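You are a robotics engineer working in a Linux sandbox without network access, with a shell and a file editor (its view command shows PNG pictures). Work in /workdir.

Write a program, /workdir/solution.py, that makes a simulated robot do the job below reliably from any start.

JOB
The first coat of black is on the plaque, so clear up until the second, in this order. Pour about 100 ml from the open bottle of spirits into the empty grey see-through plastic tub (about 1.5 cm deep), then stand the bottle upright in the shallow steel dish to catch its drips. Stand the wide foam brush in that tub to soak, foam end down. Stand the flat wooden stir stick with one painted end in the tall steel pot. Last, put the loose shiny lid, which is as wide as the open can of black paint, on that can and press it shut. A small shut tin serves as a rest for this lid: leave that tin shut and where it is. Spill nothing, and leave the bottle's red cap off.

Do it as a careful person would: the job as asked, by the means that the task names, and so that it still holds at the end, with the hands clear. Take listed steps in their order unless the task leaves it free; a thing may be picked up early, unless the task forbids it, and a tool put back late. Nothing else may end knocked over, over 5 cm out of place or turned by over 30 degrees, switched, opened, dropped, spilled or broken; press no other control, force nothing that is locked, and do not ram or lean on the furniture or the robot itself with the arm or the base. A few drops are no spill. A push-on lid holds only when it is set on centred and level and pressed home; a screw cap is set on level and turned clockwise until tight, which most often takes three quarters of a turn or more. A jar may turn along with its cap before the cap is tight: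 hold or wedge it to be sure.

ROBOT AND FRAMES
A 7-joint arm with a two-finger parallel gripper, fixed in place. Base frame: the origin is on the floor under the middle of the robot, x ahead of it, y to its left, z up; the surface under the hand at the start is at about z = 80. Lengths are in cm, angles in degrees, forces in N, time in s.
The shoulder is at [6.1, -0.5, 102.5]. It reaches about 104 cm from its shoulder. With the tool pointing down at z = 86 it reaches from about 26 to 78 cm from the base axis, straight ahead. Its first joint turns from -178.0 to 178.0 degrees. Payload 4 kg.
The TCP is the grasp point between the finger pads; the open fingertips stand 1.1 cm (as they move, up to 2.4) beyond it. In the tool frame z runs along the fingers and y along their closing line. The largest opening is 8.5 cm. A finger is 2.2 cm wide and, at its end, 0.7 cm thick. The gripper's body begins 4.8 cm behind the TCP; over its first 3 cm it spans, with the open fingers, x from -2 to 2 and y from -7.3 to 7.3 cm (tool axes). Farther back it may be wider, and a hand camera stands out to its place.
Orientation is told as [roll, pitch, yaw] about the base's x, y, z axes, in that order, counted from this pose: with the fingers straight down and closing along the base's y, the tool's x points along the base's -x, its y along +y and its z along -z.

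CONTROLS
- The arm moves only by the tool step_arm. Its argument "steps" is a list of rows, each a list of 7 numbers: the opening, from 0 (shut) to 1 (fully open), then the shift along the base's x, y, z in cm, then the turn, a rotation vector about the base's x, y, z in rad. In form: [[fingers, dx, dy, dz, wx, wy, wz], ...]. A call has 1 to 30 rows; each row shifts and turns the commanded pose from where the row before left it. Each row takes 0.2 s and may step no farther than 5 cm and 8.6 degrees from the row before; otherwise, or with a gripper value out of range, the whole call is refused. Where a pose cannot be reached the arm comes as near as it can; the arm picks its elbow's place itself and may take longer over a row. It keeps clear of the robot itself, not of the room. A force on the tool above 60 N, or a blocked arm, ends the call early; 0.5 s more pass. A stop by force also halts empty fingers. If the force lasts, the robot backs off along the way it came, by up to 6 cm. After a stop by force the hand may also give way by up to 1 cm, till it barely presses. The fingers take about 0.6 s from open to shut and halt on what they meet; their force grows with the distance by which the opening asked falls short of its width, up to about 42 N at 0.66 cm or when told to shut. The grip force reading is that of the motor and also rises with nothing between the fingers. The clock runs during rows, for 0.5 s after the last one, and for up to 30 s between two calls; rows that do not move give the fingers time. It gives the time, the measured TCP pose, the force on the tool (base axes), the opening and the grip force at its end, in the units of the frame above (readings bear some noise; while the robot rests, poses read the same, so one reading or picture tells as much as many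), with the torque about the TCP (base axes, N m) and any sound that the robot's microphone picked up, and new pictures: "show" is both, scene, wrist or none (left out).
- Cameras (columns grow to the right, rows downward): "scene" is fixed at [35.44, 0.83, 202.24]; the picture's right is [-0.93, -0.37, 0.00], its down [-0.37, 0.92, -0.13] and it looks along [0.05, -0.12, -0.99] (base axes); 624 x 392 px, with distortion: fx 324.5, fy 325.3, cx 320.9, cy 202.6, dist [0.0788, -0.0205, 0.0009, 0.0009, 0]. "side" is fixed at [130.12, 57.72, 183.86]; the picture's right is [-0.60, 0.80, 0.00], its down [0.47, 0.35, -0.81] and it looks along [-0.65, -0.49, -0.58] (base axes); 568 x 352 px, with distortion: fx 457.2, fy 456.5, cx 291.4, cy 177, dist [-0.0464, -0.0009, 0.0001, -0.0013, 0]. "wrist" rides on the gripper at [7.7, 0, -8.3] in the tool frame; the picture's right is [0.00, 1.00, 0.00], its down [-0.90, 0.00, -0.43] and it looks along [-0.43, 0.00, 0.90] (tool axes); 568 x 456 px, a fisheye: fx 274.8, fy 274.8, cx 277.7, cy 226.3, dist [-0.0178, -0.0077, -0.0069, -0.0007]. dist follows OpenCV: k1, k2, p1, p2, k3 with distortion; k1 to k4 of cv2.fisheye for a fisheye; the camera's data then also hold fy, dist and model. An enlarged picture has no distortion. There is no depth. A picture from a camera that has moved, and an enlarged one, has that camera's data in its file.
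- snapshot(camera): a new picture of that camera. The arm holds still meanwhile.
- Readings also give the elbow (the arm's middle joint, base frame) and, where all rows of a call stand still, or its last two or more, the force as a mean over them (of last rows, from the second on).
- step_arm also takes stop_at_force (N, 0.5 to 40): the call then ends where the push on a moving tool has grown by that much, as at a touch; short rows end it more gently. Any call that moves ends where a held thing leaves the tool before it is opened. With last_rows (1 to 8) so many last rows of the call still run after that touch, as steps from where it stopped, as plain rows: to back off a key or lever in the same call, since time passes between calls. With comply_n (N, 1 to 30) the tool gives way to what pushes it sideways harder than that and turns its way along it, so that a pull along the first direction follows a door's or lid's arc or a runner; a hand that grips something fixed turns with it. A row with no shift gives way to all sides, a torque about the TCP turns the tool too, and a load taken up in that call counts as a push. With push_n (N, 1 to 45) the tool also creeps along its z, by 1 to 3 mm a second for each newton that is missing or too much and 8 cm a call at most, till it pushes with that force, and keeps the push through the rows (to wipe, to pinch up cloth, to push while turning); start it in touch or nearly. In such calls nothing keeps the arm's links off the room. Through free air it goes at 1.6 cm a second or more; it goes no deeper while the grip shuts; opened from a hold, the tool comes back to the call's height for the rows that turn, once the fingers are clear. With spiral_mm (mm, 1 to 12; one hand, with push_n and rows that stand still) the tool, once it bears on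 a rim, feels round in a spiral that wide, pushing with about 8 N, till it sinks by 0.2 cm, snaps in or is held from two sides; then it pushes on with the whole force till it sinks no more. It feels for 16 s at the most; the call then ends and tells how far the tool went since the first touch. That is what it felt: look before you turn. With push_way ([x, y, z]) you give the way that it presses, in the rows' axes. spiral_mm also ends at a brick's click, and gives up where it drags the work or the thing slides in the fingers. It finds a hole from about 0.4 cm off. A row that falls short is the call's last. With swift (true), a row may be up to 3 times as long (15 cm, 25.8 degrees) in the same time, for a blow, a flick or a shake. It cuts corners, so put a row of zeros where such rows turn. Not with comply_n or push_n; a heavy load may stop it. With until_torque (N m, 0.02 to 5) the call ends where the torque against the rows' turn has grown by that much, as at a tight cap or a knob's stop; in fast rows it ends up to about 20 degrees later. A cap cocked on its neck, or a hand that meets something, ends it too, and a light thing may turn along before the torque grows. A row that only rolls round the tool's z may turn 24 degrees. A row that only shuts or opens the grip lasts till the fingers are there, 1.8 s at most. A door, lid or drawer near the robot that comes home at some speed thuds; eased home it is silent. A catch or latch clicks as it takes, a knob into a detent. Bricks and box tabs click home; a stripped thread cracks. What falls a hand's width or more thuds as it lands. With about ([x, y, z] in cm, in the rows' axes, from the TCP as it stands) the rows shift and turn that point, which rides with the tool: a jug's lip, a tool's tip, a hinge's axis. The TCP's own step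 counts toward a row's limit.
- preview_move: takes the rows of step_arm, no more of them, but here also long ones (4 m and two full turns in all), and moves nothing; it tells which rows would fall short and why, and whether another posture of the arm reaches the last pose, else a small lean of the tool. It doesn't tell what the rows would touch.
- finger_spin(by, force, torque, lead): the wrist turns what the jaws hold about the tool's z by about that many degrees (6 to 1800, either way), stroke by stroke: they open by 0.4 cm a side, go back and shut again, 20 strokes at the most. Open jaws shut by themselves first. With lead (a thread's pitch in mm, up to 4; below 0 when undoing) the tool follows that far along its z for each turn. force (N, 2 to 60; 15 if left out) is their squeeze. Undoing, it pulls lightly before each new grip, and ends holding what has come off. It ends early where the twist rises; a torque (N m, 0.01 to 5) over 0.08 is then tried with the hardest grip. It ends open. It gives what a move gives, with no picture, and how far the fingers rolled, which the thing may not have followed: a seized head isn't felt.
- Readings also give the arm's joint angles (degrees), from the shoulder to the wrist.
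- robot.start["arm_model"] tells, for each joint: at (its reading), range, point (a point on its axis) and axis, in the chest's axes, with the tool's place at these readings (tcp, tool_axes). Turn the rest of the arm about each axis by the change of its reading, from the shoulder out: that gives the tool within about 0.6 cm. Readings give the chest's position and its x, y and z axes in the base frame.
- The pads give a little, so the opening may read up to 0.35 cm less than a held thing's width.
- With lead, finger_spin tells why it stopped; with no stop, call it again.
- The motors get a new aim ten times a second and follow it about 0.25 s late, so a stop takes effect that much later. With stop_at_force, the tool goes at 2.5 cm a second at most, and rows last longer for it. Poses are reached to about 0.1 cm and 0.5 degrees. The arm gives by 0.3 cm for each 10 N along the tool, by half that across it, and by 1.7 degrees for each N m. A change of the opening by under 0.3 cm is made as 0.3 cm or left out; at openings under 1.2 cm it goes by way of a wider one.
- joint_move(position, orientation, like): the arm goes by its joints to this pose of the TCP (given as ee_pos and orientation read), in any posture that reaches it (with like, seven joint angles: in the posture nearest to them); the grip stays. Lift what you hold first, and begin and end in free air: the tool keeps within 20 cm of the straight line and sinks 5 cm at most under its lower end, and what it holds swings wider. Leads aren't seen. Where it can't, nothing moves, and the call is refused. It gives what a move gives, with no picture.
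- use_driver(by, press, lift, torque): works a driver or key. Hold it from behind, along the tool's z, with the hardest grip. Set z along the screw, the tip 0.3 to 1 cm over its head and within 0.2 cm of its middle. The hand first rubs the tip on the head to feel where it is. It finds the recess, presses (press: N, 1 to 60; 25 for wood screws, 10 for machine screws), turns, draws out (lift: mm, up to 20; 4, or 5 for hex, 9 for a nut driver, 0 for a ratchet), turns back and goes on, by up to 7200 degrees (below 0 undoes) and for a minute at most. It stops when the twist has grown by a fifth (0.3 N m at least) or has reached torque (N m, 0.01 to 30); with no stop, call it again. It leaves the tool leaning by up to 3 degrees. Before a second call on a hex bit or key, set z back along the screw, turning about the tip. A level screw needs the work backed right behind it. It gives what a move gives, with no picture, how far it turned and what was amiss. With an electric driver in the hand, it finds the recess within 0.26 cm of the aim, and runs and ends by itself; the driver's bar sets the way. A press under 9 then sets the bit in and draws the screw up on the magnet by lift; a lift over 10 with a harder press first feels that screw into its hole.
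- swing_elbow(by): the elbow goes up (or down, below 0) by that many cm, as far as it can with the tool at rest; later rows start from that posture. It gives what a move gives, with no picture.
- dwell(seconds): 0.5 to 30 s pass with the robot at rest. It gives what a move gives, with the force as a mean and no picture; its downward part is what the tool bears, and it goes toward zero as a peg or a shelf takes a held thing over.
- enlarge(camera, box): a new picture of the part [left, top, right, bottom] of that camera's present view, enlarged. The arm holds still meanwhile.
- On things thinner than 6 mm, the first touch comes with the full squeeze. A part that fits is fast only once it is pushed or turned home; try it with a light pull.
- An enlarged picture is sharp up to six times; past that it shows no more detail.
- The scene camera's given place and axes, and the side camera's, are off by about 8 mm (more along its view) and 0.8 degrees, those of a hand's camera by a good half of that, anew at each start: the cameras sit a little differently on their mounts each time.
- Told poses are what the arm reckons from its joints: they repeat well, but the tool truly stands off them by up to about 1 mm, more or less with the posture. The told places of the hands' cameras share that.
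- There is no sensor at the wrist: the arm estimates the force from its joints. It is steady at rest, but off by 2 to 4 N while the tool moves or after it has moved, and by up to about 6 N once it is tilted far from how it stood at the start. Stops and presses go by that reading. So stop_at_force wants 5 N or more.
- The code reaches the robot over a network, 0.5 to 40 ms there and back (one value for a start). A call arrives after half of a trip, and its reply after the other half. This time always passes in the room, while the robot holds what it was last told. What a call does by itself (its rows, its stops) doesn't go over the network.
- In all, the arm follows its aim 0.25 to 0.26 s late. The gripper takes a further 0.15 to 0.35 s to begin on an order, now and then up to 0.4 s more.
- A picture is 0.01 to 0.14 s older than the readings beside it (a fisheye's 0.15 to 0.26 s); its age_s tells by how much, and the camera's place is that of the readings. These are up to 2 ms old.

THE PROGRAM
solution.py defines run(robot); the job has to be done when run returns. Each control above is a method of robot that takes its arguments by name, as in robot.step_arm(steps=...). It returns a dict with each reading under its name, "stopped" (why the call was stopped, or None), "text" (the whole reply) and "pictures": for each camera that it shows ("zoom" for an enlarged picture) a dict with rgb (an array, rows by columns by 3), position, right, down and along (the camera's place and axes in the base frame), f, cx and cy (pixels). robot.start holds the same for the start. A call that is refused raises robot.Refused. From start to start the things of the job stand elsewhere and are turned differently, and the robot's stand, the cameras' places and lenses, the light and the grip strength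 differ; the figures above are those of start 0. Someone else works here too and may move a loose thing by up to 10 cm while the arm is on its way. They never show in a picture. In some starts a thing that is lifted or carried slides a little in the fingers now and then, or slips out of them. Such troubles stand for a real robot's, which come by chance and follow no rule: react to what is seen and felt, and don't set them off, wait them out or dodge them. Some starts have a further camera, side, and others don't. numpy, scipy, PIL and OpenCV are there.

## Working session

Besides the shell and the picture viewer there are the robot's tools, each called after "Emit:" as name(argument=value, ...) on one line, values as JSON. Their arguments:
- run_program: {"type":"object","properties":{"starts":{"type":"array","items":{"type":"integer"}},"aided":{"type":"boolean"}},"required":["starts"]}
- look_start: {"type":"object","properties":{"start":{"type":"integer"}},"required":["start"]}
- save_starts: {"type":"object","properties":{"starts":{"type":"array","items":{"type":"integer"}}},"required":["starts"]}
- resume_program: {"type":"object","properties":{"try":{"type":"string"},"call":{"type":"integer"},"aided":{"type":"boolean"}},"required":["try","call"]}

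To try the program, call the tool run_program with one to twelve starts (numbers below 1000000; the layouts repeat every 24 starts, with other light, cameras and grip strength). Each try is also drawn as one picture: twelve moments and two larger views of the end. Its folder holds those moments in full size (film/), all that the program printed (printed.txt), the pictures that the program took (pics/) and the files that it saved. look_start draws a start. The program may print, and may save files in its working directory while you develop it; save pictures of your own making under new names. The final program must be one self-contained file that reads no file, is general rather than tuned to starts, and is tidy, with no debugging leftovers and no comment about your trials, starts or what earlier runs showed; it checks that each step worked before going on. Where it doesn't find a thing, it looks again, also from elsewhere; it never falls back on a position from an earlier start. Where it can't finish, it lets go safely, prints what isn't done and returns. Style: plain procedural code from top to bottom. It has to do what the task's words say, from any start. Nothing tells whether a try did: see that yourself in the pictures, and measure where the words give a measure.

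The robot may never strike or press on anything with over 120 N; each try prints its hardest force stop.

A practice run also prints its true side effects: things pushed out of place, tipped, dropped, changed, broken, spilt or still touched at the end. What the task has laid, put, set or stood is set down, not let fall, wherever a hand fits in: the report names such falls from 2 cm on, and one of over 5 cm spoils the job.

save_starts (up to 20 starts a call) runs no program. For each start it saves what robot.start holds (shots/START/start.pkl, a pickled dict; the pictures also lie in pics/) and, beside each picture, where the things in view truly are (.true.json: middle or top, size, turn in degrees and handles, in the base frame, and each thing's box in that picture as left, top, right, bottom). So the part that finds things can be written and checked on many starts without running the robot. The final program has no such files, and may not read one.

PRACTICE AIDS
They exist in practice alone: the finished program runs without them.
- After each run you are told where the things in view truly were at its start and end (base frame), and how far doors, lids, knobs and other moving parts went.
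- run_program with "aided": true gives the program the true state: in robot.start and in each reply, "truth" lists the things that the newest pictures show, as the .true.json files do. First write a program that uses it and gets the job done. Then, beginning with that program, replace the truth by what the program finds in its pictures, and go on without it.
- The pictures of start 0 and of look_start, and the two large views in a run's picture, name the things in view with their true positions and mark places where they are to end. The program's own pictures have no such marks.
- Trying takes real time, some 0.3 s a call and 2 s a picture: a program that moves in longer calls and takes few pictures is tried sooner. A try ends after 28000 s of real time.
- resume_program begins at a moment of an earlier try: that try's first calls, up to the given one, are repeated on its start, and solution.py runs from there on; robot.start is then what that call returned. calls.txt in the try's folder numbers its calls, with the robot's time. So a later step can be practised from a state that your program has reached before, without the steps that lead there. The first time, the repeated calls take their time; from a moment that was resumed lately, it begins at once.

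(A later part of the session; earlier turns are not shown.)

```bash
cd /workdir && cat mk.sh && wc -l src/*.py && cat src/a_head.py src/b_arm.py
```

```text
cd /workdir; cat src/a_head.py src/b_arm.py $(ls src/c_*.py 2>/dev/null) src/d_bottle.py src/d_stand.py src/d_lid.py $(ls src/f_*.py 2>/dev/null) > core.py; cat core.py src/x_dev.py > dev.py
[ -n "$1" ] && cat dev.py $@ > solution.py; true
   118 src/a_head.py
   322 src/b_arm.py
   103 src/c_1cam.py
    93 src/c_2round.py
   148 src/c_3find.py
   127 src/c_4long.py
    41 src/c_5held.py
    61 src/d_bottle.py
    59 src/d_lid.py
    87 src/d_stand.py
    19 src/e1.py
    27 src/e10.py
    19 src/e11.py
    35 src/e12.py
    14 src/e13.py
    30 src/e14.py
    29 src/e2.py
    14 src/e3.py
    33 src/e4.py
    23 src/e5.py
    30 src/e6.py
    18 src/e7.py
    22 src/e8.py
    19 src/e9.py
   193 src/f_1look.py
   438 src/f_2steps.py
    96 src/x_base.py
    83 src/x_dev.py
  2301 total
"""Clear up the painting bench: pour spirits, put away bottle, brush and stick, shut the can.

Lengths are in cm and angles in degrees, in the robot's base frame. A pose is (position, axes).
"""
import warnings
from functools import partial

import cv2
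import numpy as np
from scipy import ndimage, optimize
from scipy.sparse import csgraph
from scipy.spatial.transform import Rotation

TABLE = 80.0
UP = np.array([0.0, 0.0, 1.0])
TOOL_DOWN = np.diag([-1.0, 1.0, -1.0])
WRIST_BACK = 31.0   # from the TCP to the wrist's middle

# Radius and height of the room that each round thing takes up.
BULK = {"bottle": (3.9, 24.3), "tub": (5.0, 9.5), "dish": (7.5, 4.1), "pot": (4.0, 10.5),
        "can": (5.6, 10.9), "lid": (5.3, 8.2), "tin": (3.6, 7.5), "cap": (1.8, 2.2)}
# The robot's own column and the pole of its stand: x, y, radius, top.
STAND = [(6.0, 0.0, 6.5, 109.0), (-4.6, 17.0, 4.0, 250.0)]

arm = {}      # the robot, its model, its latest readings and its commanded pose
things = {}   # where each thing was last seen
in_way = {}   # further upright cylinders (x, y, radius, top) to keep clear of


class Trouble(Exception):
    """A step cannot go on as planned."""


# ---------------------------------------------------------------- geometry

def unit(vector):
    return np.asarray(vector, float) / np.linalg.norm(vector)


def level(heading):
    """The level unit vector with this heading."""
    return np.array([np.cos(np.radians(heading)), np.sin(np.radians(heading)), 0.0])


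def heading_of(vector):
    return float(np.degrees(np.arctan2(vector[1], vector[0])))


def wrapped(angle):
    return (angle + 180.0) % 360.0 - 180.0


def point(place, height):
    """The point at this height over the table."""
    return np.array([place[0], place[1], TABLE + height])


def apart(a, b):
    """The level distance between two places."""
    return float(np.hypot(a[0] - b[0], a[1] - b[1]))


def turn(axis, angle):
    return cv2.Rodrigues(unit(axis) * np.radians(angle))[0]


def turn_between(axes, goal):
    """The rotation vector (rad) that takes one set of axes to another."""
    return cv2.Rodrigues(goal @ axes.T)[0].ravel()


def aimed(heading, dip, roll=0.0):
    """Tool axes that point along a heading and dip below level; at roll 0 the camera is on top."""
    ahead, d = level(heading), np.radians(dip)
    z = ahead * np.cos(d) - UP * np.sin(d)
    x = ahead * np.sin(d) + UP * np.cos(d)
    return np.column_stack([x, np.cross(z, x), z]) @ turn(UP, roll)


def shifted(pose, shift):
    return pose[0] + shift, pose[1]


def backed(pose, distance):
    return shifted(pose, -distance * pose[1][:, 2])


def bearing(place):
    """The heading from the shoulder to a place."""
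    return heading_of(np.asarray(place[:2]) - arm["shoulder"][:2])


def line(start, end, cm=4.0, degrees=10.0):
    """Poses along the straight way to the end, without the start."""
    shift, spin = end[0] - start[0], turn_between(start[1], end[1])
    count = int(max(np.linalg.norm(shift) / cm, np.degrees(np.linalg.norm(spin)) / degrees)) + 1
    return [(start[0] + shift * f, cv2.Rodrigues(spin * f)[0] @ start[1])
            for f in np.arange(1, count + 1) / count]


def arc(start, end):
    """Poses on which the wrist goes round the robot's column to the end, without the start."""
    wrists = [backed(pose, WRIST_BACK)[0] - arm["shoulder"] for pose in (start, end)]
    swing = wrapped(heading_of(wrists[1]) - heading_of(wrists[0]))
    unswing = turn(UP, -swing)
    goal = unswing @ wrists[1]
    spin = turn_between(start[1], unswing @ end[1])
    count = int(max(np.linalg.norm(goal - wrists[0]) / 4, abs(swing) / 6,
                    np.degrees(np.linalg.norm(spin)) / 10)) + 1
    poses = []
    for f in np.arange(1, count + 1) / count:
        about = turn(UP, swing * f)
        axes = about @ cv2.Rodrigues(spin * f)[0] @ start[1]
        tcp = arm["shoulder"] + about @ (wrists[0] + (goal - wrists[0]) * f) + WRIST_BACK * axes[:, 2]
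        tcp[2] = start[0][2] + (end[0][2] - start[0][2]) * f
        poses.append((tcp, axes))
    return poses


# ---------------------------------------------------------------- the arm's model and route planning

# Balls (x, y, z, radius) that cover the hand and its camera, in the tool frame.
HAND = np.array([(0, 4.4, -6.5, 1.9), (0, -4.4, -6.5, 1.9), (0, 0, -8.8, 4.0), (0, 0, -13, 4.2),
                 (7.8, 0, -9.5, 2.4), (4.8, 2.6, -15.5, 2.7), (4.8, -2.6, -15.5, 2.7),
                 (0, 0, -18, 4.6), (0, 0, -22.5, 4.6), (0, 0, -27, 4.6), (0, 0, -31, 5.6)], float)
OPEN_FINGERS = np.array([(0, side * y, z, r) for side in (-1, 1)
                         for y, z, r in ((4.9, 0, 1.3), (5.6, -3.5, 1.7), (5.7, -7.5, 1.7))], float)
SHUT_FINGERS = np.array([(0, 0, 0.6, 1.8), (0, 1.8, -2.8, 1.8), (0, -1.8, -2.8, 1.8)], float)
MOST_BALLS = 13
RAISED = np.array([0, 0, 0, 65, 0, 0, 0.0])   # shoulder and elbow angles that hold the wrist high


def chain(joints, model=None):
    """For rows of joint angles: the TCPs, the tool axes, and a point and the axis of each joint."""
    model = model or arm["model"]
    axes, origin = np.tile(np.eye(3), (len(joints), 1, 1)), np.zeros((len(joints), 3))
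    points, hinges = [], []
    for hinge, at, angle in zip(model["axis"], model["point"], np.radians(joints).T):
        points.append(axes @ at + origin)
        hinges.append(axes @ hinge)
        cross = np.cross(np.eye(3), hinge)
        local = (np.eye(3) + np.sin(angle)[:, None, None] * cross
                 + (1 - np.cos(angle))[:, None, None] * (cross @ cross))
        axes = axes @ local
        origin = points[-1] - axes @ at
    return axes @ model["tcp"] + origin, axes @ model["tool"], np.stack(points, 1), np.stack(hinges, 1)


def load_model(start):
    """Restate the given arm model in the base frame, with all joints at zero."""
    given, chest = start["arm_model"], np.array(start["chest position"])
    model = {"axis": [unit(a) for a in given["axis"]], "point": np.array(given["point"]) + chest,
             "tcp": np.array(given["tcp"]) + chest,
             "tool": Rotation.from_matrix(np.array(given["tool_axes"]).T).as_matrix()}
    tcp, tool, points, hinges = (part[0] for part in chain(-np.array([given["at"]]), model))
    arm["model"] = {"axis": hinges, "point": points, "tcp": tcp, "tool": tool}
    arm["range"] = np.array(given["range"], float)
    arm["shoulder"] = np.array([points[0, 0], points[0, 1], points[1, 2]])


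def settle(joints, tcps, tools, rounds):
    """Move the joints to the poses by the least turns, as the arm does; also gives the miss in cm."""
    for _ in range(rounds):
        tcp, tool, points, hinges = chain(joints)
        twist = 0.5 * np.cross(tool, tools, axis=1).sum(2)
        miss = np.concatenate([(tcps - tcp) / 30, twist], 1)
        rates = np.concatenate([np.cross(hinges, tcp[:, None] - points) / 30, hinges], 2)
        weights = np.linalg.solve(rates.transpose(0, 2, 1) @ rates + 1e-3 * np.eye(6), miss[..., None])
        joints = joints + np.degrees(np.clip((rates @ weights)[..., 0], -0.5, 0.5))
    return joints, 30 * np.linalg.norm(miss, axis=1)


def postures(pose):
    """The two elbow-up postures for a pose, one for each bend of the wrist."""
    points = arm["model"]["point"]
    upper, fore = points[3, 2] - points[1, 2], points[5, 2] - points[3, 2]
    wrist = backed(pose, WRIST_BACK)[0] - arm["shoulder"]
    reach = np.clip(np.linalg.norm(wrist), upper - fore + 1, upper + fore - 1)
    elbow = np.arccos((reach ** 2 - upper ** 2 - fore ** 2) / (2 * upper * fore))
    lean = (np.arctan2(np.hypot(*wrist[:2]), wrist[2])
            - np.arctan2(fore * np.sin(elbow), upper + fore * np.cos(elbow)))
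    first = [heading_of(wrist), np.degrees(lean), 0.0, np.degrees(elbow)]
    rest = (turn(UP, first[0]) @ turn([0, 1, 0], first[1] + first[3])).T @ pose[1] @ arm["model"]["tool"].T
    a, b, c = euler(rest, "ZYZ")
    return [np.array(first + [-a, b, -c]), np.array(first + [wrapped(180 - a), -b, wrapped(180 - c)])]


def euler(matrix, order):
    with warnings.catch_warnings():
        warnings.simplefilter("ignore")
        return Rotation.from_matrix(matrix).as_euler(order, degrees=True)


def obstacles():
    """The names and the cylinders (x, y, radius, top) of all that stands about."""
    found = [("table", (0.0, 0.0, 500.0, TABLE))] + [("stand", part) for part in STAND]
    found += [(name, (*things[name][:2], radius, TABLE + height))
              for name, (radius, height) in BULK.items() if name in things]
    found += [(name, part) for name, parts in in_way.items() for part in parts]
    return [name for name, _ in found], np.array([part for _, part in found], float)


def leg(poses, balls, touching=()):
    """A part of a route: its poses, the balls of the fingers and their load, and what may be touched."""
    padding = np.tile([0.0, 0.0, 0.0, -99.0], (MOST_BALLS - len(balls), 1))
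    return {"poses": poses, "balls": np.vstack([HAND, balls, padding]), "touching": touching}


def clearances(joints, balls, counted, cylinders):
    """For rows of joint angles: the room left to the obstacles that count, and the arm's height over the table."""
    tcp, tool, points, _ = chain(joints)
    links = [points[:, 3] + f * (points[:, 5] - points[:, 3]) for f in (0.0, 0.2, 0.4, 0.6, 0.8)]
    links.append(0.7 * points[:, 3] + 0.3 * points[:, 1])
    centres = np.concatenate([tcp[:, None] + balls[..., :3] @ tool.transpose(0, 2, 1), np.stack(links, 1)], 1)
    radii = np.concatenate([balls[..., 3], np.tile([7.5, 6.5, 5.5, 5.5, 5.5, 6.5], (len(joints), 1))], 1)
    aside = np.hypot(centres[..., :1] - cylinders[:, 0], centres[..., 1:2] - cylinders[:, 1]) - cylinders[:, 2]
    above = centres[..., 2:] - cylinders[:, 3]
    room = (np.hypot(np.maximum(aside, 0), np.maximum(above, 0)) - radii[..., None]).min(1)
    height = centres[..., 2] - radii - TABLE
    height[:, len(HAND):len(HAND) + MOST_BALLS] = 99.0
    return np.where(counted, room, 99.0).min(1), height.min(1)


def rehearse(starts, routes):
    """Follow each route from its posture in the model. Gives the last postures and a cost for each."""
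    names, cylinders = obstacles()
    steps = []
    for route in routes:
        steps.append([])
        for part in route:
            counted = [name not in part["touching"] for name in names]
            steps[-1] += [(*pose, part["balls"], counted) for pose in part["poses"]]
    joints = np.array(starts, float)
    room, height, slack = (np.full(len(routes), 99.0) for _ in range(3))
    jump, miss, travel = (np.zeros(len(routes)) for _ in range(3))
    for index in range(max(map(len, steps))):
        on = np.array([k for k, route in enumerate(steps) if index < len(route)])
        tcps, tools, balls, counted = (np.array(part) for part in zip(*(steps[k][index] for k in on)))
        moved, missed = settle(joints[on], tcps, tools, 4)
        change = np.abs(moved - joints[on]).max(1)
        free = np.minimum(moved - arm["range"][:, 0], arm["range"][:, 1] - moved) * [1, 1, 1, 1.5, 0.7, 1, 0.7]
        near, low = clearances(moved, balls, counted, cylinders)
        joints[on] = moved
        room[on], height[on] = np.minimum(room[on], near), np.minimum(height[on], low)
        slack[on] = np.minimum(slack[on], np.minimum(free.min(1), moved[:, 3] - 12))
        jump[on], miss[on] = np.maximum(jump[on], change), np.maximum(miss[on], missed)
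        travel[on] += change
    cost = (8 * np.exp(-room / 1.5) + 2 * np.exp(-height / 1.5) + 8 * np.exp(-slack.clip(0) / 6)
            + (jump / 25) ** 2 + travel / 400)
    cost[(room < 0.3) | (height < 0.3) | (slack < 2) | (miss > 0.3) | (jump > 50)] = np.inf
    return joints, cost


def plan(stages, what, held=None, anew=False, beam=8):
    """Choose the option of the first stage from which all stages go best.

    A stage takes the pose where it begins and what is held there. It gives options, each with its
    "legs", perhaps a "cost" and what is "held" after it. With anew, the arm is free to take the
    first pose in any posture.
    """
    states = [{"cost": 0.0, "joints": arm["joints"], "pose": arm["aim"], "held": held, "first": None}]
    for number, stage in enumerate(stages):
        trials = [(state, dict(option, index=index, start=state["pose"]), state["joints"]) for state in states
                  for index, option in enumerate(stage(state["pose"], state["held"]))]
        if anew and number == 0:
            trials = [(state, option, joints) for state, option, _ in trials
                      for joints in postures(option["legs"][0]["poses"][0])]
        if not trials:
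            raise Trouble(f"no way to {what}")
        ends, costs = rehearse([trial[2] for trial in trials], [trial[1]["legs"] for trial in trials])
        costs += [np.abs(joints - state["joints"]).sum() / 600 for state, _, joints in trials]
        states = [{"cost": state["cost"] + option.get("cost", 0.0) + cost, "joints": end,
                   "pose": option["legs"][-1]["poses"][-1], "held": option.get("held", state["held"]),
                   "first": state["first"] or dict(option, posture=joints)}
                  for (state, option, joints), end, cost in zip(trials, ends, costs) if np.isfinite(cost)]
        states = sorted(states, key=lambda state: state["cost"])[:beam]
        if not states:
            raise Trouble(f"no clear way to {what}")
    return dict(states[0]["first"], total=states[0]["cost"])


# ---------------------------------------------------------------- moving

def noted(reply):
    """Keep the readings of a reply."""
    arm["reply"] = reply
    arm["joints"] = np.array(reply["joint angles"], float)
    arm["pose"] = (np.array(reply["ee_pos"], float),
                   Rotation.from_euler("xyz", reply["orientation"], degrees=True).as_matrix() @ TOOL_DOWN)
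    return reply


def off_aim():
    """Whether the tool stands clearly off its commanded pose."""
    return (np.linalg.norm(arm["pose"][0] - arm["aim"][0]) > 0.8
            or np.linalg.norm(turn_between(arm["pose"][1], arm["aim"][1])) > np.radians(3))


def move(poses, cm=3.5, degrees=7.0, **options):
    """Go through the poses. Gives True if a touch that was asked for ended the move."""
    marks = [arm["aim"]]
    for pose in poses:
        marks += line(marks[-1], pose, cm, degrees)
    for first in range(0, len(marks) - 1, 30):
        part = marks[first:first + 31]
        rows = [[arm["opening"], *(b[0] - a[0]).tolist(), *turn_between(a[1], b[1]).tolist()]
                for a, b in zip(part, part[1:])]
        reply = noted(arm["robot"].step_arm(steps=rows, **options))
        arm["aim"] = part[-1]
        if reply["stopped"] or off_aim():
            arm["aim"] = arm["pose"]
            if reply["stopped"] and "stop_at_force" in options:
                return True
            raise Trouble(f"a move ended early ({reply['stopped'] or 'out of reach'})")
    return False


def reach(pose, cm=1.5):
    """Go to a pose in free air, then take out what the arm stands off it."""
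    move([pose], cm)
    arm["aim"] = arm["pose"]
    move([pose])


def ease_off(shift):
    """Leave a touch by a short shift, and count from where the arm then stands."""
    rows = [[arm["opening"], *(shift / 2).tolist(), 0.0, 0.0, 0.0]] * 2
    noted(arm["robot"].step_arm(steps=rows))
    arm["aim"] = arm["pose"]


def lower(pose, beyond, force=5.0):
    """Go down to a pose and a little beyond, till something is touched. Gives how far above it that was."""
    for _ in range(3):
        before = arm["aim"][0][2]
        touched = move([shifted(pose, -beyond * UP)], cm=0.5 if before > pose[0][2] + 2 else 0.2, stop_at_force=force)
        if not touched or arm["aim"][0][2] < pose[0][2] + 0.6 or arm["aim"][0][2] > before - 0.4:
            break
    return arm["pose"][0][2] - pose[0][2]


def follow(legs, **options):
    return move([pose for part in legs for pose in part["poses"]], **options)


def set_fingers(gap, rows=4):
    """Ask for this gap (cm) and give the gap that the fingers reach."""
    arm["opening"] = float(np.clip(gap / 8.5, 0.0, 1.0))
    return noted(arm["robot"].step_arm(steps=[[arm["opening"]] + [0.0] * 6] * rows))["finger_gap"]


def posture_route(goal, balls):
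    """The postures by which the arm best gets to the goal, directly or raised on the way."""
    ends = np.array([arm["joints"], goal])
    tcp, tool, _, _ = chain(ends)
    marks = [ends]
    for rise in (5, 10, 15, 20):
        marks.append(settle(marks[-1], tcp + rise * UP, tool, 4)[0])
    marks = np.vstack(marks[::2]).clip(*(arm["range"] + [2, -2]).T)
    marks[:2] = ends
    raising = (RAISED - marks) * [0, 1, 0, 1, 0, 0, 0]
    marks = np.vstack([marks, marks + 0.4 * raising, (marks + raising)[:2]])
    cylinders, balls = obstacles()[1], leg([], balls)["balls"]

    def freedom(path):
        return clearances(path, np.tile(balls, (len(path), 1, 1)), True, cylinders)[0]

    needed = np.concatenate([np.minimum(freedom(ends) - 0.2, 1.0), np.ones(len(marks) - 2)])
    costs = np.zeros((len(marks), len(marks)))
    for i, j in zip(*np.triu_indices(len(marks), 1)):
        path = np.linspace(marks[i], marks[j], int(np.abs(marks[j] - marks[i]).max() / 3) + 2)
        free = freedom(path)
        if free.min() >= min(needed[i], needed[j]):
            costs[i, j] = 8 + len(path) + 60 * np.exp(-free / 2).sum()
    before = csgraph.dijkstra(costs, directed=False, indices=1, return_predecessors=True)[1]
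    if before[0] < 0:
        raise Trouble("no clear way for a change of posture")
    route = [before[0]]
    while route[-1] != 1:
        route.append(before[route[-1]])
    return marks[route]


def joint_step(joints):
    """Go by the joints to a posture nearby. Gives False if the arm refuses it."""
    tcp, tool = (part[0] for part in chain(joints[None])[:2])
    try:
        reply = noted(arm["robot"].joint_move(position=tcp.tolist(), like=joints.tolist(),
                                              orientation=euler(tool @ TOOL_DOWN, "xyz").tolist()))
    except arm["robot"].Refused:
        return False
    arm["aim"] = tcp, tool
    if reply["stopped"] or off_aim():
        arm["aim"] = arm["pose"]
        raise Trouble(f"a change of posture ended early ({reply['stopped']})")
    return True


def travel(goal, balls=OPEN_FINGERS):
    """Go to a posture in steps short enough to keep to the planned route."""
    start = arm["joints"]
    for mark in posture_route(goal, balls):
        done, stride = 0.0, 1 / (int((np.abs(mark - start) * [1, 1, 1, 1, 1, 1, 0.4]).max() / 55) + 1)
        while done < 0.999:
            shares = [min(1.0, done + factor * stride) for factor in (1, 1.4, 0.6, 1.9, 0.3, 2.5)]
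            done = next((share for share in shares if joint_step(start + share * (mark - start))), None)
            if done is None:
                raise Trouble("the arm refuses a change of posture")
        start = mark


def begin(option, balls=OPEN_FINGERS):
    """Take the first pose of a planned option, in the planned posture."""
    tcp, tool = option["legs"][0]["poses"][0]
    travel(settle(option["posture"][None], tcp[None], tool[None], 6)[0][0], balls)


def renewed(option, stage, held=None):
    """The same option of a stage, for where the things are now known to be."""
    return {**option, **stage(option["start"], held)[option["index"]]}


def weight(seconds):
    """The mean downward force on the resting tool."""
    return -noted(arm["robot"].dwell(seconds=seconds))["mean force"][2]


def ways_up(start, _, touching=(), balls=OPEN_FINGERS):
    """Options to bring the empty hand up and away from where it has worked."""
    return [{"cost": back / 20 + (14 - rise) / 8,
             "legs": [leg(line(start, shifted(backed(start, back), rise * UP)), balls, touching)]}
            for back in (0, 4) for rise in (6, 10, 14)]


def carried(start, end, rise):
    """Poses that carry a thing round to the end, this much above the higher of the two."""
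    height = max(start[0][2], end[0][2]) + rise - TABLE
    raised, over = (point(start[0], height), start[1]), (point(end[0], height), end[1])
    return line(start, raised) + arc(raised, over) + line(over, end)
```

```bash
cd /workdir && cat src/f_1look.py src/f_2steps.py
```

```text
# ---------------------------------------------------------------- keeping track of the things

# The headings and dips from which the hand looks over the bench; the second round is for what the first missed.
SURVEYS = [[(55, 72), (25, 52), (-10, 75), (-45, 52), (-78, 72)],
           [(-95, 55), (-60, 70), (-25, 45), (5, 62), (40, 45), (70, 60)]]
BENCH, BENCH_HALF = np.array([25.0, -10.0]), 80
seen = {}   # for each round thing, its sightings since it last moved


def look(cameras=None):
    """Fresh views, taken with the arm at rest."""
    weight(0.5)
    return [as_view(arm["robot"].snapshot(camera=camera)["pictures"][camera], camera)
            for camera in cameras or arm["cameras"]]


def enlarged(view, middle, half):
    """A sharper view of what lies within half (cm) of a point; the view itself if it doesn't show the point."""
    pixel, size = project(view, middle), np.array(view["clear"].shape[::-1])
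    margin = half * view["f"] / np.linalg.norm(middle - view["position"])
    if (pixel < 0).any() or (pixel > size).any():
        return view
    box = np.concatenate([np.maximum(pixel - margin, 0), np.minimum(pixel + margin, size)]).astype(int)
    try:
        picture = arm["robot"].enlarge(camera=view["camera"], box=box.tolist())["pictures"]["zoom"]
    except arm["robot"].Refused:
        return view
    return as_view(picture, view["camera"], view["white"])


def loaded_fingers():
    """The balls that cover the fingers and what they hold."""
    held = arm["held"]
    return np.vstack([OPEN_FINGERS if held["gap"] > 4 else SHUT_FINGERS, held["load"]]) if held else OPEN_FINGERS


def past_load(views):
    """The views without what the hand holds."""
    tcp, tool = arm["pose"]
    balls = arm["held"]["load"] if arm["held"] else []
    return [masked(view, [tcp + tool @ ball[:3] + BALL * (ball[3] - 0.5) for ball in balls]) for view in views]


def record(name, sights):
    """Keep new sightings of a thing: all from the hand, and the latest from each fixed camera."""
    fixed = {sight["view"]["camera"] for sight in sights} - {"wrist"}
    seen[name] = [sight for sight in seen.get(name, [])[-9:] if sight["view"]["camera"] not in fixed] + sights


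def recalibrate():
    places = {name: things[name] for name, sights in seen.items() if sights}
    things.update(calibrate([sight for name in places for sight in seen[name]], places))


def locate(name, views):
    """Bring a round thing's place up to date. Gives whether it was seen."""
    fit = spotted(past_load(views), name)
    if fit is None:
        return False
    place, sights = fit
    if np.median([np.linalg.norm(misfit(sight, things[name])) * sight["doubt"] * sight["grain"] for sight in sights]) > 0.6:
        seen[name], things[name] = [], place
    record(name, sights)
    things[name] = place_from(seen[name], things[name])
    return True


def fit_lying(name, views, middle, along, raised):
    """Fit the brush or stick where it lies; raised allows for its resting on something. Gives whether it fits."""
    views = [masked(view, standing_parts()) for view in views]
    moves = free_moves(along, unit(np.cross(UP, along)), 0.6, 0.5, 0.04, *((1.5, 0.12) if raised else (1e-3, 1e-3)))
    score, middle, along = bar_fit(views, name, middle, along, moves)
    if score > 0.45:
        things[name] = {"middle": middle, "along": along}
    return score > 0.45


def locate_lying(name, views, near, half):
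    """Bring the pose of the lying brush or stick up to date. Gives whether it was seen."""
    score, middle, along = bar_search(table_maps(views, near, half), name, near)
    last = things.get(name)
    if last and (score < 0.38 or (apart(middle, last["middle"]) < 1.5 and along @ last["along"] > 0.99)):
        return fit_lying(name, views, last["middle"], last["along"], False)
    return score >= 0.38 and fit_lying(name, views, middle, along, len(views) > 1)


def sight(name, views):
    if name in BARS:
        return locate_lying(name, views, things[name]["middle"][:2], 30)
    return locate(name, views)


def refresh(views):
    """Bring the places of all round things up to date, and with them the cameras' mounts."""
    for name in list(seen):
        locate(name, views)
    recalibrate()
    if "bottle" not in seen:
        things["bottle"] = things["dish"]
    if "lid" in seen:
        things["tin"] = things["lid"]


def overview(stops):
    """Views of the bench from high up."""
    views = []
    for heading, dip in stops:
        travel(postures(backed((point(arm["shoulder"] + 27 * level(heading), 75), aimed(heading, dip)), -WRIST_BACK))[0])
        views += look(["wrist"])
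    return views + look([camera for camera in arm["cameras"] if camera != "wrist"])


def identify(views):
    """Find all things in the views, and calibrate the cameras by them. Gives the names of those not found."""
    places = {}
    for name in CIRCLES:
        places.update({name: place for score, place in search(views, name, BENCH, BENCH_HALF, 1.2)[::-1]
                       if score > LIKELY[name] and all(apart(place, spot) > CIRCLES[other][0][0] + 1.5
                                                       for other, spot in places.items())})
    if "turntable" in places:
        in_way["turntable"] = [(*places.pop("turntable"), 13.7, TABLE + 7.6)]
    things.update(places)
    for reach_cm in (1.5, 0.6):
        seen.clear()
        for name in set(CLEAR) & set(places):
            sights = [sighting(view, name, things[name], reach_cm * (1 if view["camera"] == "wrist" else 2)) for view in views]
            sights = [sight for sight in sights if sight and sight["score"] > 0.7 * CLEAR[name]]
            if sights:
                seen[name] = sights
        if seen:
            recalibrate()
    if "lid" in seen:
        things["tin"] = things["lid"]
    in_way["boards"] = boards_in(table_maps(views, BENCH, BENCH_HALF), BENCH)
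    return ([name for name in CLEAR if name not in seen]
            + [name for name in BARS if not locate_lying(name, views, BENCH, BENCH_HALF)])


def survey():
    views = []
    for stops in SURVEYS:
        views += overview(stops)
        missing = identify(views)
        if not missing:
            return
    raise Trouble("not found: " + ", ".join(missing))


def peeks(target, slope, view, start, _):
    """Options to bring the hand's camera to where it looks down on a point, past the fingers and their load."""
    held = arm["held"]
    rays = [unit([aside, -up, 1]) @ view["axes"] for aside in (0, -0.5, 0.5, -0.95, 0.95) for up in (0.05, 0.35)]
    rays = [start[1].T @ ray for ray in rays if sampled(view, (view["position"] + 30 * ray + 4 * BALL)[None])[1].all()]
    if held and held["name"] == "bottle":
        stances = [aimed(heading_of(start[1][:, 2]), BOTTLE_DIP + nod, roll) for nod in (0, 12, 24) for roll in (0, -20, 20, -38, 38)]
    else:
        sideways = unit(np.cross(UP, start[1][:, 2] + 0.1 * start[1][:, 0]))
        stances = [turn(sideways, nod) @ start[1] for nod in range(-30, 76, 15)]
    options = []
    for axes, ray in [(turn(UP, swing) @ stance, ray) for swing in (0, -35, 35, -70, 70) for stance in stances for ray in rays]:
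        miss = abs(np.degrees(np.arcsin(-axes[2] @ ray)) - slope)
        for distance in (28, 36) if miss < 7 else ():
            end = target - axes @ (WRIST_CAMERA + distance * ray), axes
            options.append({"cost": miss / 8 + distance / 20, "legs": [
                leg(carried(start, end, 0), loaded_fingers(), [held["name"]] if held else [])]})
    return options


def peek(target, slope=58):
    """Move to where the hand's camera sees a point well, and give fresh views."""
    view = past_load(look(["wrist"]))[0]
    follow(plan([partial(peeks, target, slope, view)], "look from nearby")["legs"], cm=2.5, degrees=5)
    return look()


def middle_of(name):
    return things[name]["middle"] if name in BARS else point(things[name], BULK[name][1] / 2)


def find(name):
    """Make sure of where a thing is, looking from elsewhere if need be."""
    views = look()
    if not arm["held"]:
        refresh(views)
    if sight(name, views) or sight(name, peek(middle_of(name))):
        return
    for stops in SURVEYS if not arm["held"] else ():
        views = overview(stops)
        if locate_lying(name, views, BENCH, BENCH_HALF) if name in BARS else locate(name, views):
            return
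    raise Trouble(f"the {name} is not to be seen")


# ---------------------------------------------------------------- taking and bringing

SEEN = []  # DEV
FIRM = 17.5   # N; a grip that holds the bottle and is far from crushing it


def approach(name, stages, gap):
    """Bring the open fingers up to a thing, making sure of its place on the way. Gives the planned grip."""
    for _ in range(4):
        find(name)
        option, planned = plan(stages, f"take the {name}", anew=True), middle_of(name)
        set_fingers(gap)
        begin(option)
        views = look()
        refresh(views)
        if not sight(name, views) or apart(middle_of(name), planned) > 1.5:
            continue
        move([renewed(option, stages[0])["ready"]], cm=2.5)
        sight(name, look())
        if apart(middle_of(name), planned) < 1.5:
            return renewed(option, stages[0])
        move(option["legs"][0]["poses"][:1])
    raise Trouble(f"the {name} is not where it was seen")


def grip(name, option, squeezes, width, load):
    """Shut the fingers on a thing, step by step till they hold it firmly, and lift it.

    If they don't find its width, they let go and draw back.
    """
    for squeeze in squeezes:
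        gap = set_fingers(squeeze, 5)
        if arm["reply"]["gripper_force"] > FIRM:
            break
    if not width - 0.6 < gap < width + 0.5 or arm["reply"]["gripper_force"] < 3:
        set_fingers(min(width + 2, 8.5))
        move([option["ready"]], cm=1.5)
        raise Trouble(f"the fingers missed the {name}")
    arm["held"] = {"name": name, "gap": gap, "load": load, "taken": option["hold"], "pose": option.get("held")}
    move([option["lifted"]], cm=2.0)
    check_hold()


def holding():
    return bool(arm["held"]) and abs(arm["reply"]["finger_gap"] - arm["held"]["gap"]) < 0.3


def check_hold():
    if not holding():
        raise Trouble(f"the {arm['held']['name']} has slipped from the fingers")


def release(gap):
    set_fingers(gap)
    arm["held"] = None


def rise(touching=(), balls=SHUT_FINGERS):
    """Bring the hand up from where it has worked."""
    try:
        follow(plan([partial(ways_up, touching=touching, balls=balls)], "rise")["legs"])
    except Trouble:
        move([shifted(arm["aim"], 8 * UP)], cm=1.5)


def put_back():
    """Set down what the hand holds, where it was taken from if there is a way, and get clear."""
    held = arm["held"]

    def ways_back(start, _):
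        end = shifted(held["taken"], 8 * UP)
        return [{"cost": height / 10, "legs": [leg(carried(start, end, height), loaded_fingers(), [held["name"], "tin"])]}
                for height in (0, 10, 20)]

    try:
        follow(plan([ways_back], "put it back")["legs"], cm=2.5, degrees=5)
    except Trouble:
        arm["aim"] = arm["pose"]
    lower((point(arm["aim"][0], 1.5), arm["aim"][1]), 0.0)
    release(min(held["gap"] + 2, 8.5))
    move([backed(arm["aim"], 8)], cm=1.5)
    rise(obstacles()[0])


def bring(target, stages, what):
    """Carry the held thing along the first leg of a plan, and make sure there of the target's place."""
    for _ in range(4):
        option, planned = plan(stages, what, arm["held"]["pose"]), things[target]
        follow(option["legs"][:1], cm=2.5, degrees=5)
        views = look()
        check_hold()
        if not locate(target, views):
            here = arm["aim"]
            find(target)
            if apart(things[target], planned) < 1.5:
                move(carried(arm["aim"], here, 0), cm=2.5, degrees=5)
        if apart(things[target], planned) < 1.5:
            return option, views
    raise Trouble(f"the {target} is not where it was seen")


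# ---------------------------------------------------------------- pouring

WANTED = 100.0            # ml
ML_PER_NEWTON = 160.0
ML_PER_CM = 70.0          # in the tub
LINE_OF_NONE = 0.25       # from where the liquid's line rises
RUN_OUT_TIME = 4.8        # s in which most of what stands over the bottle's lip runs out
# By tilt, the ml that stay in the bottle.
KEPT_TILTS = [66, 72, 75, 78, 81, 90, 93, 96, 99, 102]
KEPT = [732, 697, 664, 611, 528, 221, 128, 52, 15, 2]
FILLS = np.arange(100.0, 730.0, 2.0)
# For each way that the bottle may have been filled: what has run out by now, and how badly that fits the readings.
spirits = {"poured": 0 * FILLS, "misfit": 0 * FILLS, "time": 0.0}


def likely(values):
    """The mean of values that depend on the fill."""
    return float(np.average(values, weights=np.exp(spirits["misfit"].min() - spirits["misfit"])))


def weigh_in(errors):
    """Count a reading against the fills, by its error for each in units of its noise."""
    spirits["misfit"] += 3 * np.log1p(errors ** 2 / 5)


def bottle_tilt():
    return float(np.degrees(np.arccos(arm["pose"][1][2] @ aimed(0, BOTTLE_DIP)[2])))


def excess(tilt):
    """For each fill, the ml that stand over the lip at this tilt."""
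    return (FILLS - spirits["poured"] - np.interp(tilt, KEPT_TILTS, KEPT)).clip(0)


def run_on(tilt, time):
    """Reckon what runs out at this tilt up to this time."""
    spirits["poured"] = spirits["poured"] + excess(tilt) * (1 - np.exp((spirits["time"] - time) / RUN_OUT_TIME))
    spirits["time"] = time


def measure_bottle(view):
    """See how high the fingers are on the bottle. Gives how far it has slid since this was last seen."""
    check_hold()
    held = arm["held"]
    last, height = held["pose"], grip_height(view, held["pose"])
    if height is None or height > BOTTLE_GRIP + 4.5:
        put_back()
        raise Trouble("the bottle has slid far in the fingers")
    held.update(pose=height, load=bottle_load(height))
    return height - last


def take_bottle():
    option = approach("bottle", [bottle_grips, pours, bottle_stands, ways_up], 8.5)
    reach(option["ready"])
    move([option["hold"]], cm=1.2)
    seen["bottle"] = []
    grip("bottle", option, (6.95, 6.63, 6.31, 6.0), 7.2, bottle_load(BOTTLE_GRIP))
    if measure_bottle(look(["wrist"])[0]) > 1.5:
        put_back()
        raise Trouble("the bottle slid in the fingers as it was lifted")


def run_out(pose_at, amount):
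    """Tilt the bottle on, a little at a time, till this much in all has run out."""
    aim = float(np.clip(np.interp(-FILLS[spirits["misfit"] < spirits["misfit"].min() + 6].max() + likely(spirits["poured"]),
                                  -np.array(KEPT), KEPT_TILTS) - 2, 66, 100))
    move([pose_at(arm["held"]["pose"], tilt) for tilt in np.linspace(0, aim, 12)], cm=1.5, degrees=3)
    spirits["time"] = arm["reply"]["time_s"]
    last, rests = None, 0
    while aim < 104:
        tilt = bottle_tilt()
        force = np.array(noted(arm["robot"].dwell(seconds=0.5))["mean force"])
        run_on(tilt, arm["reply"]["time_s"] - 0.75)
        if rests and apart(force, last[0]) < 0.12:
            weigh_in(((spirits["poured"] - last[1]) / ML_PER_NEWTON - (force - last[0])[2]) / 0.018)
        last, rests = (force, spirits["poured"]), rests + 1
        poured, to_come = likely(spirits["poured"]), likely(excess(tilt))
        print("  pour", round(aim, 1), round(tilt, 1), arm["reply"]["time_s"], force, np.round([poured, to_come, likely(FILLS)]))  # DEV
        if rests > 2 and poured + 0.25 * to_come > amount:
            run_on(tilt, arm["reply"]["time_s"] + 0.4)
            return aim
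        if rests > 3 and to_come < 20 and poured + to_come < amount + 4:
            height = grip_height(as_view(arm["robot"].snapshot(camera="wrist")["pictures"]["wrist"], "wrist"), arm["held"]["pose"])
            arm["held"]["pose"] = height or arm["held"]["pose"]
            aim += min(2.0 if aim > 77 else 3.0, (amount + 16 - poured - to_come) / 32)
            move([pose_at(arm["held"]["pose"], aim)], degrees=4)
            run_on(tilt, arm["reply"]["time_s"] - 0.4)
            rests = 0
    return aim


def tilt_back(pose_at):
    move([pose_at(arm["held"]["pose"], tilt) for tilt in np.linspace(bottle_tilt() - 6, 0, 10)], cm=2.0, degrees=6)


def pour():
    """Pour a little less than is wanted, see how deep it stands, and add the rest."""
    if not arm["held"]:
        take_bottle()
    for _ in range(4):
        amount = WANTED - (12 if likely(spirits["poured"]) < 40 else 0)
        if likely(spirits["poured"]) < amount - 8:
            option, views = bring("tub", [pours, bottle_stands, ways_up], "pour")
            measure_bottle(views[0])
            pose_at = partial(pour_pose, option["heading"], option["side"])
            try:
                run_out(pose_at, amount)
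            finally:
                if holding():
                    tilt_back(pose_at)
        middle, expected = point(things["tub"], 4), LINE_OF_NONE + spirits["poured"] / ML_PER_CM
        view = past_load([enlarged(peek(middle, 50)[0], middle, 9)])[0]
        height = liquid_line(view, likely(expected))
        print("poured", round(likely(spirits["poured"])), "fill", round(likely(FILLS)), "line", height)  # DEV
        SEEN.append((likely(spirits["poured"]), view))  # DEV
        if height is not None:
            weigh_in((expected - height) / 0.11)
        if likely(spirits["poured"]) > WANTED - 8:
            return
    raise Trouble("too little has run into the tub")


def stand_bottle():
    if not arm["held"]:
        take_bottle()
    option, views = bring("dish", [bottle_stands, ways_up], "stand the bottle in the dish")
    measure_bottle(views[0])
    option = renewed(option, bottle_stands, arm["held"]["pose"])
    reach(option["above"])
    move([shifted(option["stood"], 5.5 * UP)], cm=2.0)
    if not -1.0 < lower(option["stood"], 1.5, 6.0) < 2.5:
        move([option["above"]], cm=1.5)
        raise Trouble("the bottle does not come down on the floor of the dish")
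    release(8.5)
    things["bottle"] = things["dish"]
    move([backed(arm["aim"], 8)], cm=1.5)
    rise(["bottle", "dish"], OPEN_FINGERS)
    place, sights = pinned(look(), "bottle", things["dish"], 2.0)
    print("bottle stands", evidence(sights), place - things["dish"])  # DEV
    if evidence(sights) < 0.8 or apart(place, things["dish"]) > 3:
        raise Trouble("the bottle does not stand in the dish")
    del seen["bottle"]


# ---------------------------------------------------------------- standing the brush and the stick

def take_long(name):
    """Pick the brush or stick off the table. Gives the plan for standing it."""
    shape = LONG[name]
    in_way.pop(name, None)
    option = approach(name, [partial(long_grips, name)], shape["around"])
    move([shifted(option["hold"], 1.2 * UP)], cm=2.0)
    if option["on table"]:
        lower(option["hold"], 0.6)
        ease_off(0.15 * UP)
    else:
        lower(option["hold"], 0.0)
    held = dict(option["held"], middle=option["held"]["middle"] + option["hold"][1].T @ (option["hold"][0] - arm["aim"][0]))
    standing = plan([partial(long_stands, name), ways_up], f"stand the {name}", held, anew=True)
    grip(name, dict(option, held=held), [shape["squeeze"]], 2 * BARS[name]["half"], long_load(name, held))
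    return standing


def measure_hold(name, views):
    """See how the brush or stick now lies in the fingers."""
    (tcp, tool), held = arm["pose"], arm["held"]["pose"]
    middle, along = tcp + tool @ held["middle"], tool @ held["along"]
    views = [view if view["camera"] == "wrist" else enlarged(view, middle, 20) for view in views]
    score, middle, along = bar_fit(views, name, middle, along, free_moves(along, tool[:, 1], 1.0, 0.1, 0.02, 0.3, 0.08),
                                   np.cross(along, tool[:, 1]))
    print("in hand", name, round(score, 2), held, tool.T @ (middle - tcp), tool.T @ along)  # DEV
    if score > 0.5:
        arm["held"]["pose"] = {"middle": tool.T @ (middle - tcp), "along": tool.T @ along}


def stands_in(name, views):
    """Whether the views show the brush or stick standing in its vessel; if so, it is noted as an obstacle."""
    poses = [leaning(name, heading, slant) for heading in range(0, 360, 6) for slant in range(10, 50, 3)]
    middles, alongs = (np.array(part) for part in zip(*poses))
    flats = alongs * [1, 1, 0]
    found, shown = sum(np.array(bar_scores(view, cv2.GaussianBlur(tint(view["colour"], "pale wood"), (0, 0), 1), name, middles, alongs, flats))
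                       for view in views)
    best = np.argmax(found / np.maximum(shown, 0.5))
    moves = free_moves(alongs[best], unit(np.cross(UP, alongs[best])), 0.7, 0.6, 0.05, 0.6, 0.05)
    score, middle, along = bar_fit(views, name, middles[best], alongs[best], moves, flats[best])
    tip = middle + BARS[name]["tip"] * along
    print("stands", name, round(score, 2), middle, along, "tip", tip - point(things[LONG[name]["into"]], 0))  # DEV
    if score < 0.3 or apart(tip, things[LONG[name]["into"]]) > 6.5 or tip[2] > TABLE + 4:
        return False
    in_way[name] = bar_cylinders(name, middle, along)
    return True


def stand_long(name):
    shape, stage = LONG[name], partial(long_stands, name)
    vessel, option = shape["into"], None if arm["held"] else take_long(name)
    for _ in range(4):
        option = option or plan([stage, ways_up], f"stand the {name}", arm["held"]["pose"], anew=True)
        planned = things[vessel]
        begin(option, loaded_fingers())
        views = look()
        check_hold()
        measure_hold(name, views)
        here = locate(vessel, views)
        if not here:
            find(vessel)
            begin(option, loaded_fingers())
        option = renewed(option, stage, arm["held"]["pose"])
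        if apart(things[vessel], planned) < 1.5:
            break
        option = None
    else:
        raise Trouble(f"the {vessel} is not where it was seen")
    move([option["above"]], cm=2.0, degrees=4)
    short = lower(option["stood"], 1.5)
    print("lowered", name, round(short, 2))  # DEV
    check_hold()
    if short > 3:
        move([option["above"]], cm=1.5)
        raise Trouble(f"the {name} does not go down into the {vessel}")
    release(shape["around"] + 1)
    in_way[name] = bar_cylinders(name, *leaning(name, option["heading"], shape["slant"]))
    move([backed(arm["aim"], 7)], cm=1.5)
    rise([name], finger_balls(shape["around"] + 1))
    if not (stands_in(name, look()) or stands_in(name, peek(point(things[vessel], 14)))):
        raise Trouble(f"the {name} does not stand in the {vessel}")


# ---------------------------------------------------------------- shutting the can

def lid_seen_at(views, near, reach_cm):
    """The place of the lid at about this point, from sharp views, or None."""
    circles = [(radius, near[2] - TABLE + 0.28, side) for radius, _, side in CIRCLES["lid"]]
    sights = [sighting(view, "lid", near[:2], reach_cm, circles) for view in views]
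    sights = [sight for sight in sights if sight and sight["score"] > CLEAR["lid"]]
    return place_from(sights, near[:2]) if sights else None


def lay_lid():
    """Bring the lid onto the can and slide it to the middle, where it sinks in."""
    if not arm["held"]:
        option = approach("lid", [lid_grips, lid_sets, partial(ways_up, touching=["can"], balls=SHUT_FINGERS)], LID_GAP)
        reach(option["ready"])
        move([option["hold"]], cm=1.0)
        grip("lid", option, [0.0], 2 * LID_HALF, lid_load(option["held"]))
        del seen["lid"]
    option, views = bring("can", [lid_sets], "lay the lid on the can")
    tcp, tool = arm["pose"]
    middle = tcp + tool @ arm["held"]["pose"]
    sharp = [enlarged(view, (middle + point(things["can"], CAN_TOP)) / 2, 15) for view in views if view["camera"] != "wrist"]
    place = lid_seen_at(sharp, middle, 1.5)
    can = pinned(past_load(sharp), "can", things["can"], 0.6)
    print("lid in hand", None if place is None else place - middle[:2], "can", can[0] - things["can"], len(can[1]), things["can"], middle)  # DEV
    option = renewed(option, lid_sets, arm["held"]["pose"])
    move([option["above"]], cm=2.0)
    reach(shifted(option["laid"], 1.0 * UP))
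    short = lower(option["laid"], 0.6)
    print("lid laid", round(short, 2))  # DEV
    check_hold()
    ease_off(0.1 * UP)
    release(LID_GAP)
    things["lid"] = things["can"]
    move([backed(arm["aim"], 3)], cm=1.0)
    set_fingers(0.0)
    reach(backed(option["home"], 3.5))
    move([backed(option["home"], -0.1)], cm=0.2)
    move([backed(option["home"], 3)], cm=1.0)
    rise(["can", "lid"])


def press_lid():
    """Press on the lid's middle. Gives whether it was heard to snap home."""
    option = plan([lid_presses], "press the lid", anew=True)
    begin(option, SHUT_FINGERS)
    view = enlarged(look(["wrist"])[0], point(things["can"], CAN_TOP), 9)
    place = lid_seen_at([view], point(things["can"], CAN_TOP), 2.5)
    print("lid on can", None if place is None else place - things["can"], option["cost"])  # DEV
    move([shifted(option["touch"], 1.5 * UP)], cm=2.0)
    short = lower(option["touch"], 0.8)
    for force in (18, 25):
        reply = noted(arm["robot"].step_arm(steps=[[0.0] * 7] * 8, push_n=force, push_way=[0, 0, -1]))
        print("press", round(short, 2), force, reply.get("heard"), arm["pose"][0] - option["touch"][0], reply["contact_force"])  # DEV
        if "snap" in str(reply.get("heard")):
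            break
    ease_off(2 * UP)
    move([option["above"]])
    return "snap" in str(reply.get("heard"))


def shut_can():
    lay_lid()
    if not press_lid():
        raise Trouble("the lid has not snapped home")


# ---------------------------------------------------------------- the job

def recover():
    """After trouble: note whether the hand still holds its thing, and get an empty hand clear."""
    weight(0.5)
    arm["aim"] = arm["pose"]
    if not holding():
        arm["held"] = None
        if arm["pose"][0][2] < TABLE + 14:
            rise(obstacles()[0])


def run(robot):
    arm.update(robot=robot, held=None, opening=1.0,
               cameras=["wrist"] + [camera for camera in ("scene", "side") if camera in robot.start["pictures"]])
    load_model(robot.start)
    noted(robot.start)
    arm["aim"] = arm["pose"]
    steps = [("find the things", survey, 1),
             ("pour the spirits into the tub", pour, 5),
             ("stand the bottle in the dish", stand_bottle, 3),
             ("stand the brush in the tub", partial(stand_long, "brush"), 8),
             ("stand the stick in the pot", partial(stand_long, "stick"), 8),
             ("shut the can", shut_can, 1)]
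    for number, (what, step, tries) in enumerate(steps):
        for _ in range(tries):
            try:
                step()
                print("done", what, arm["reply"]["time_s"])  # DEV
                break
            except (Trouble, robot.Refused) as trouble:
                print(f"Trying to {what}: {trouble}.")
                recover()
        else:
            if holding():
                put_back()
            print("Not done: " + "; ".join(what for what, _, _ in steps[number:]) + ".")
            return
    print("All done.")
```

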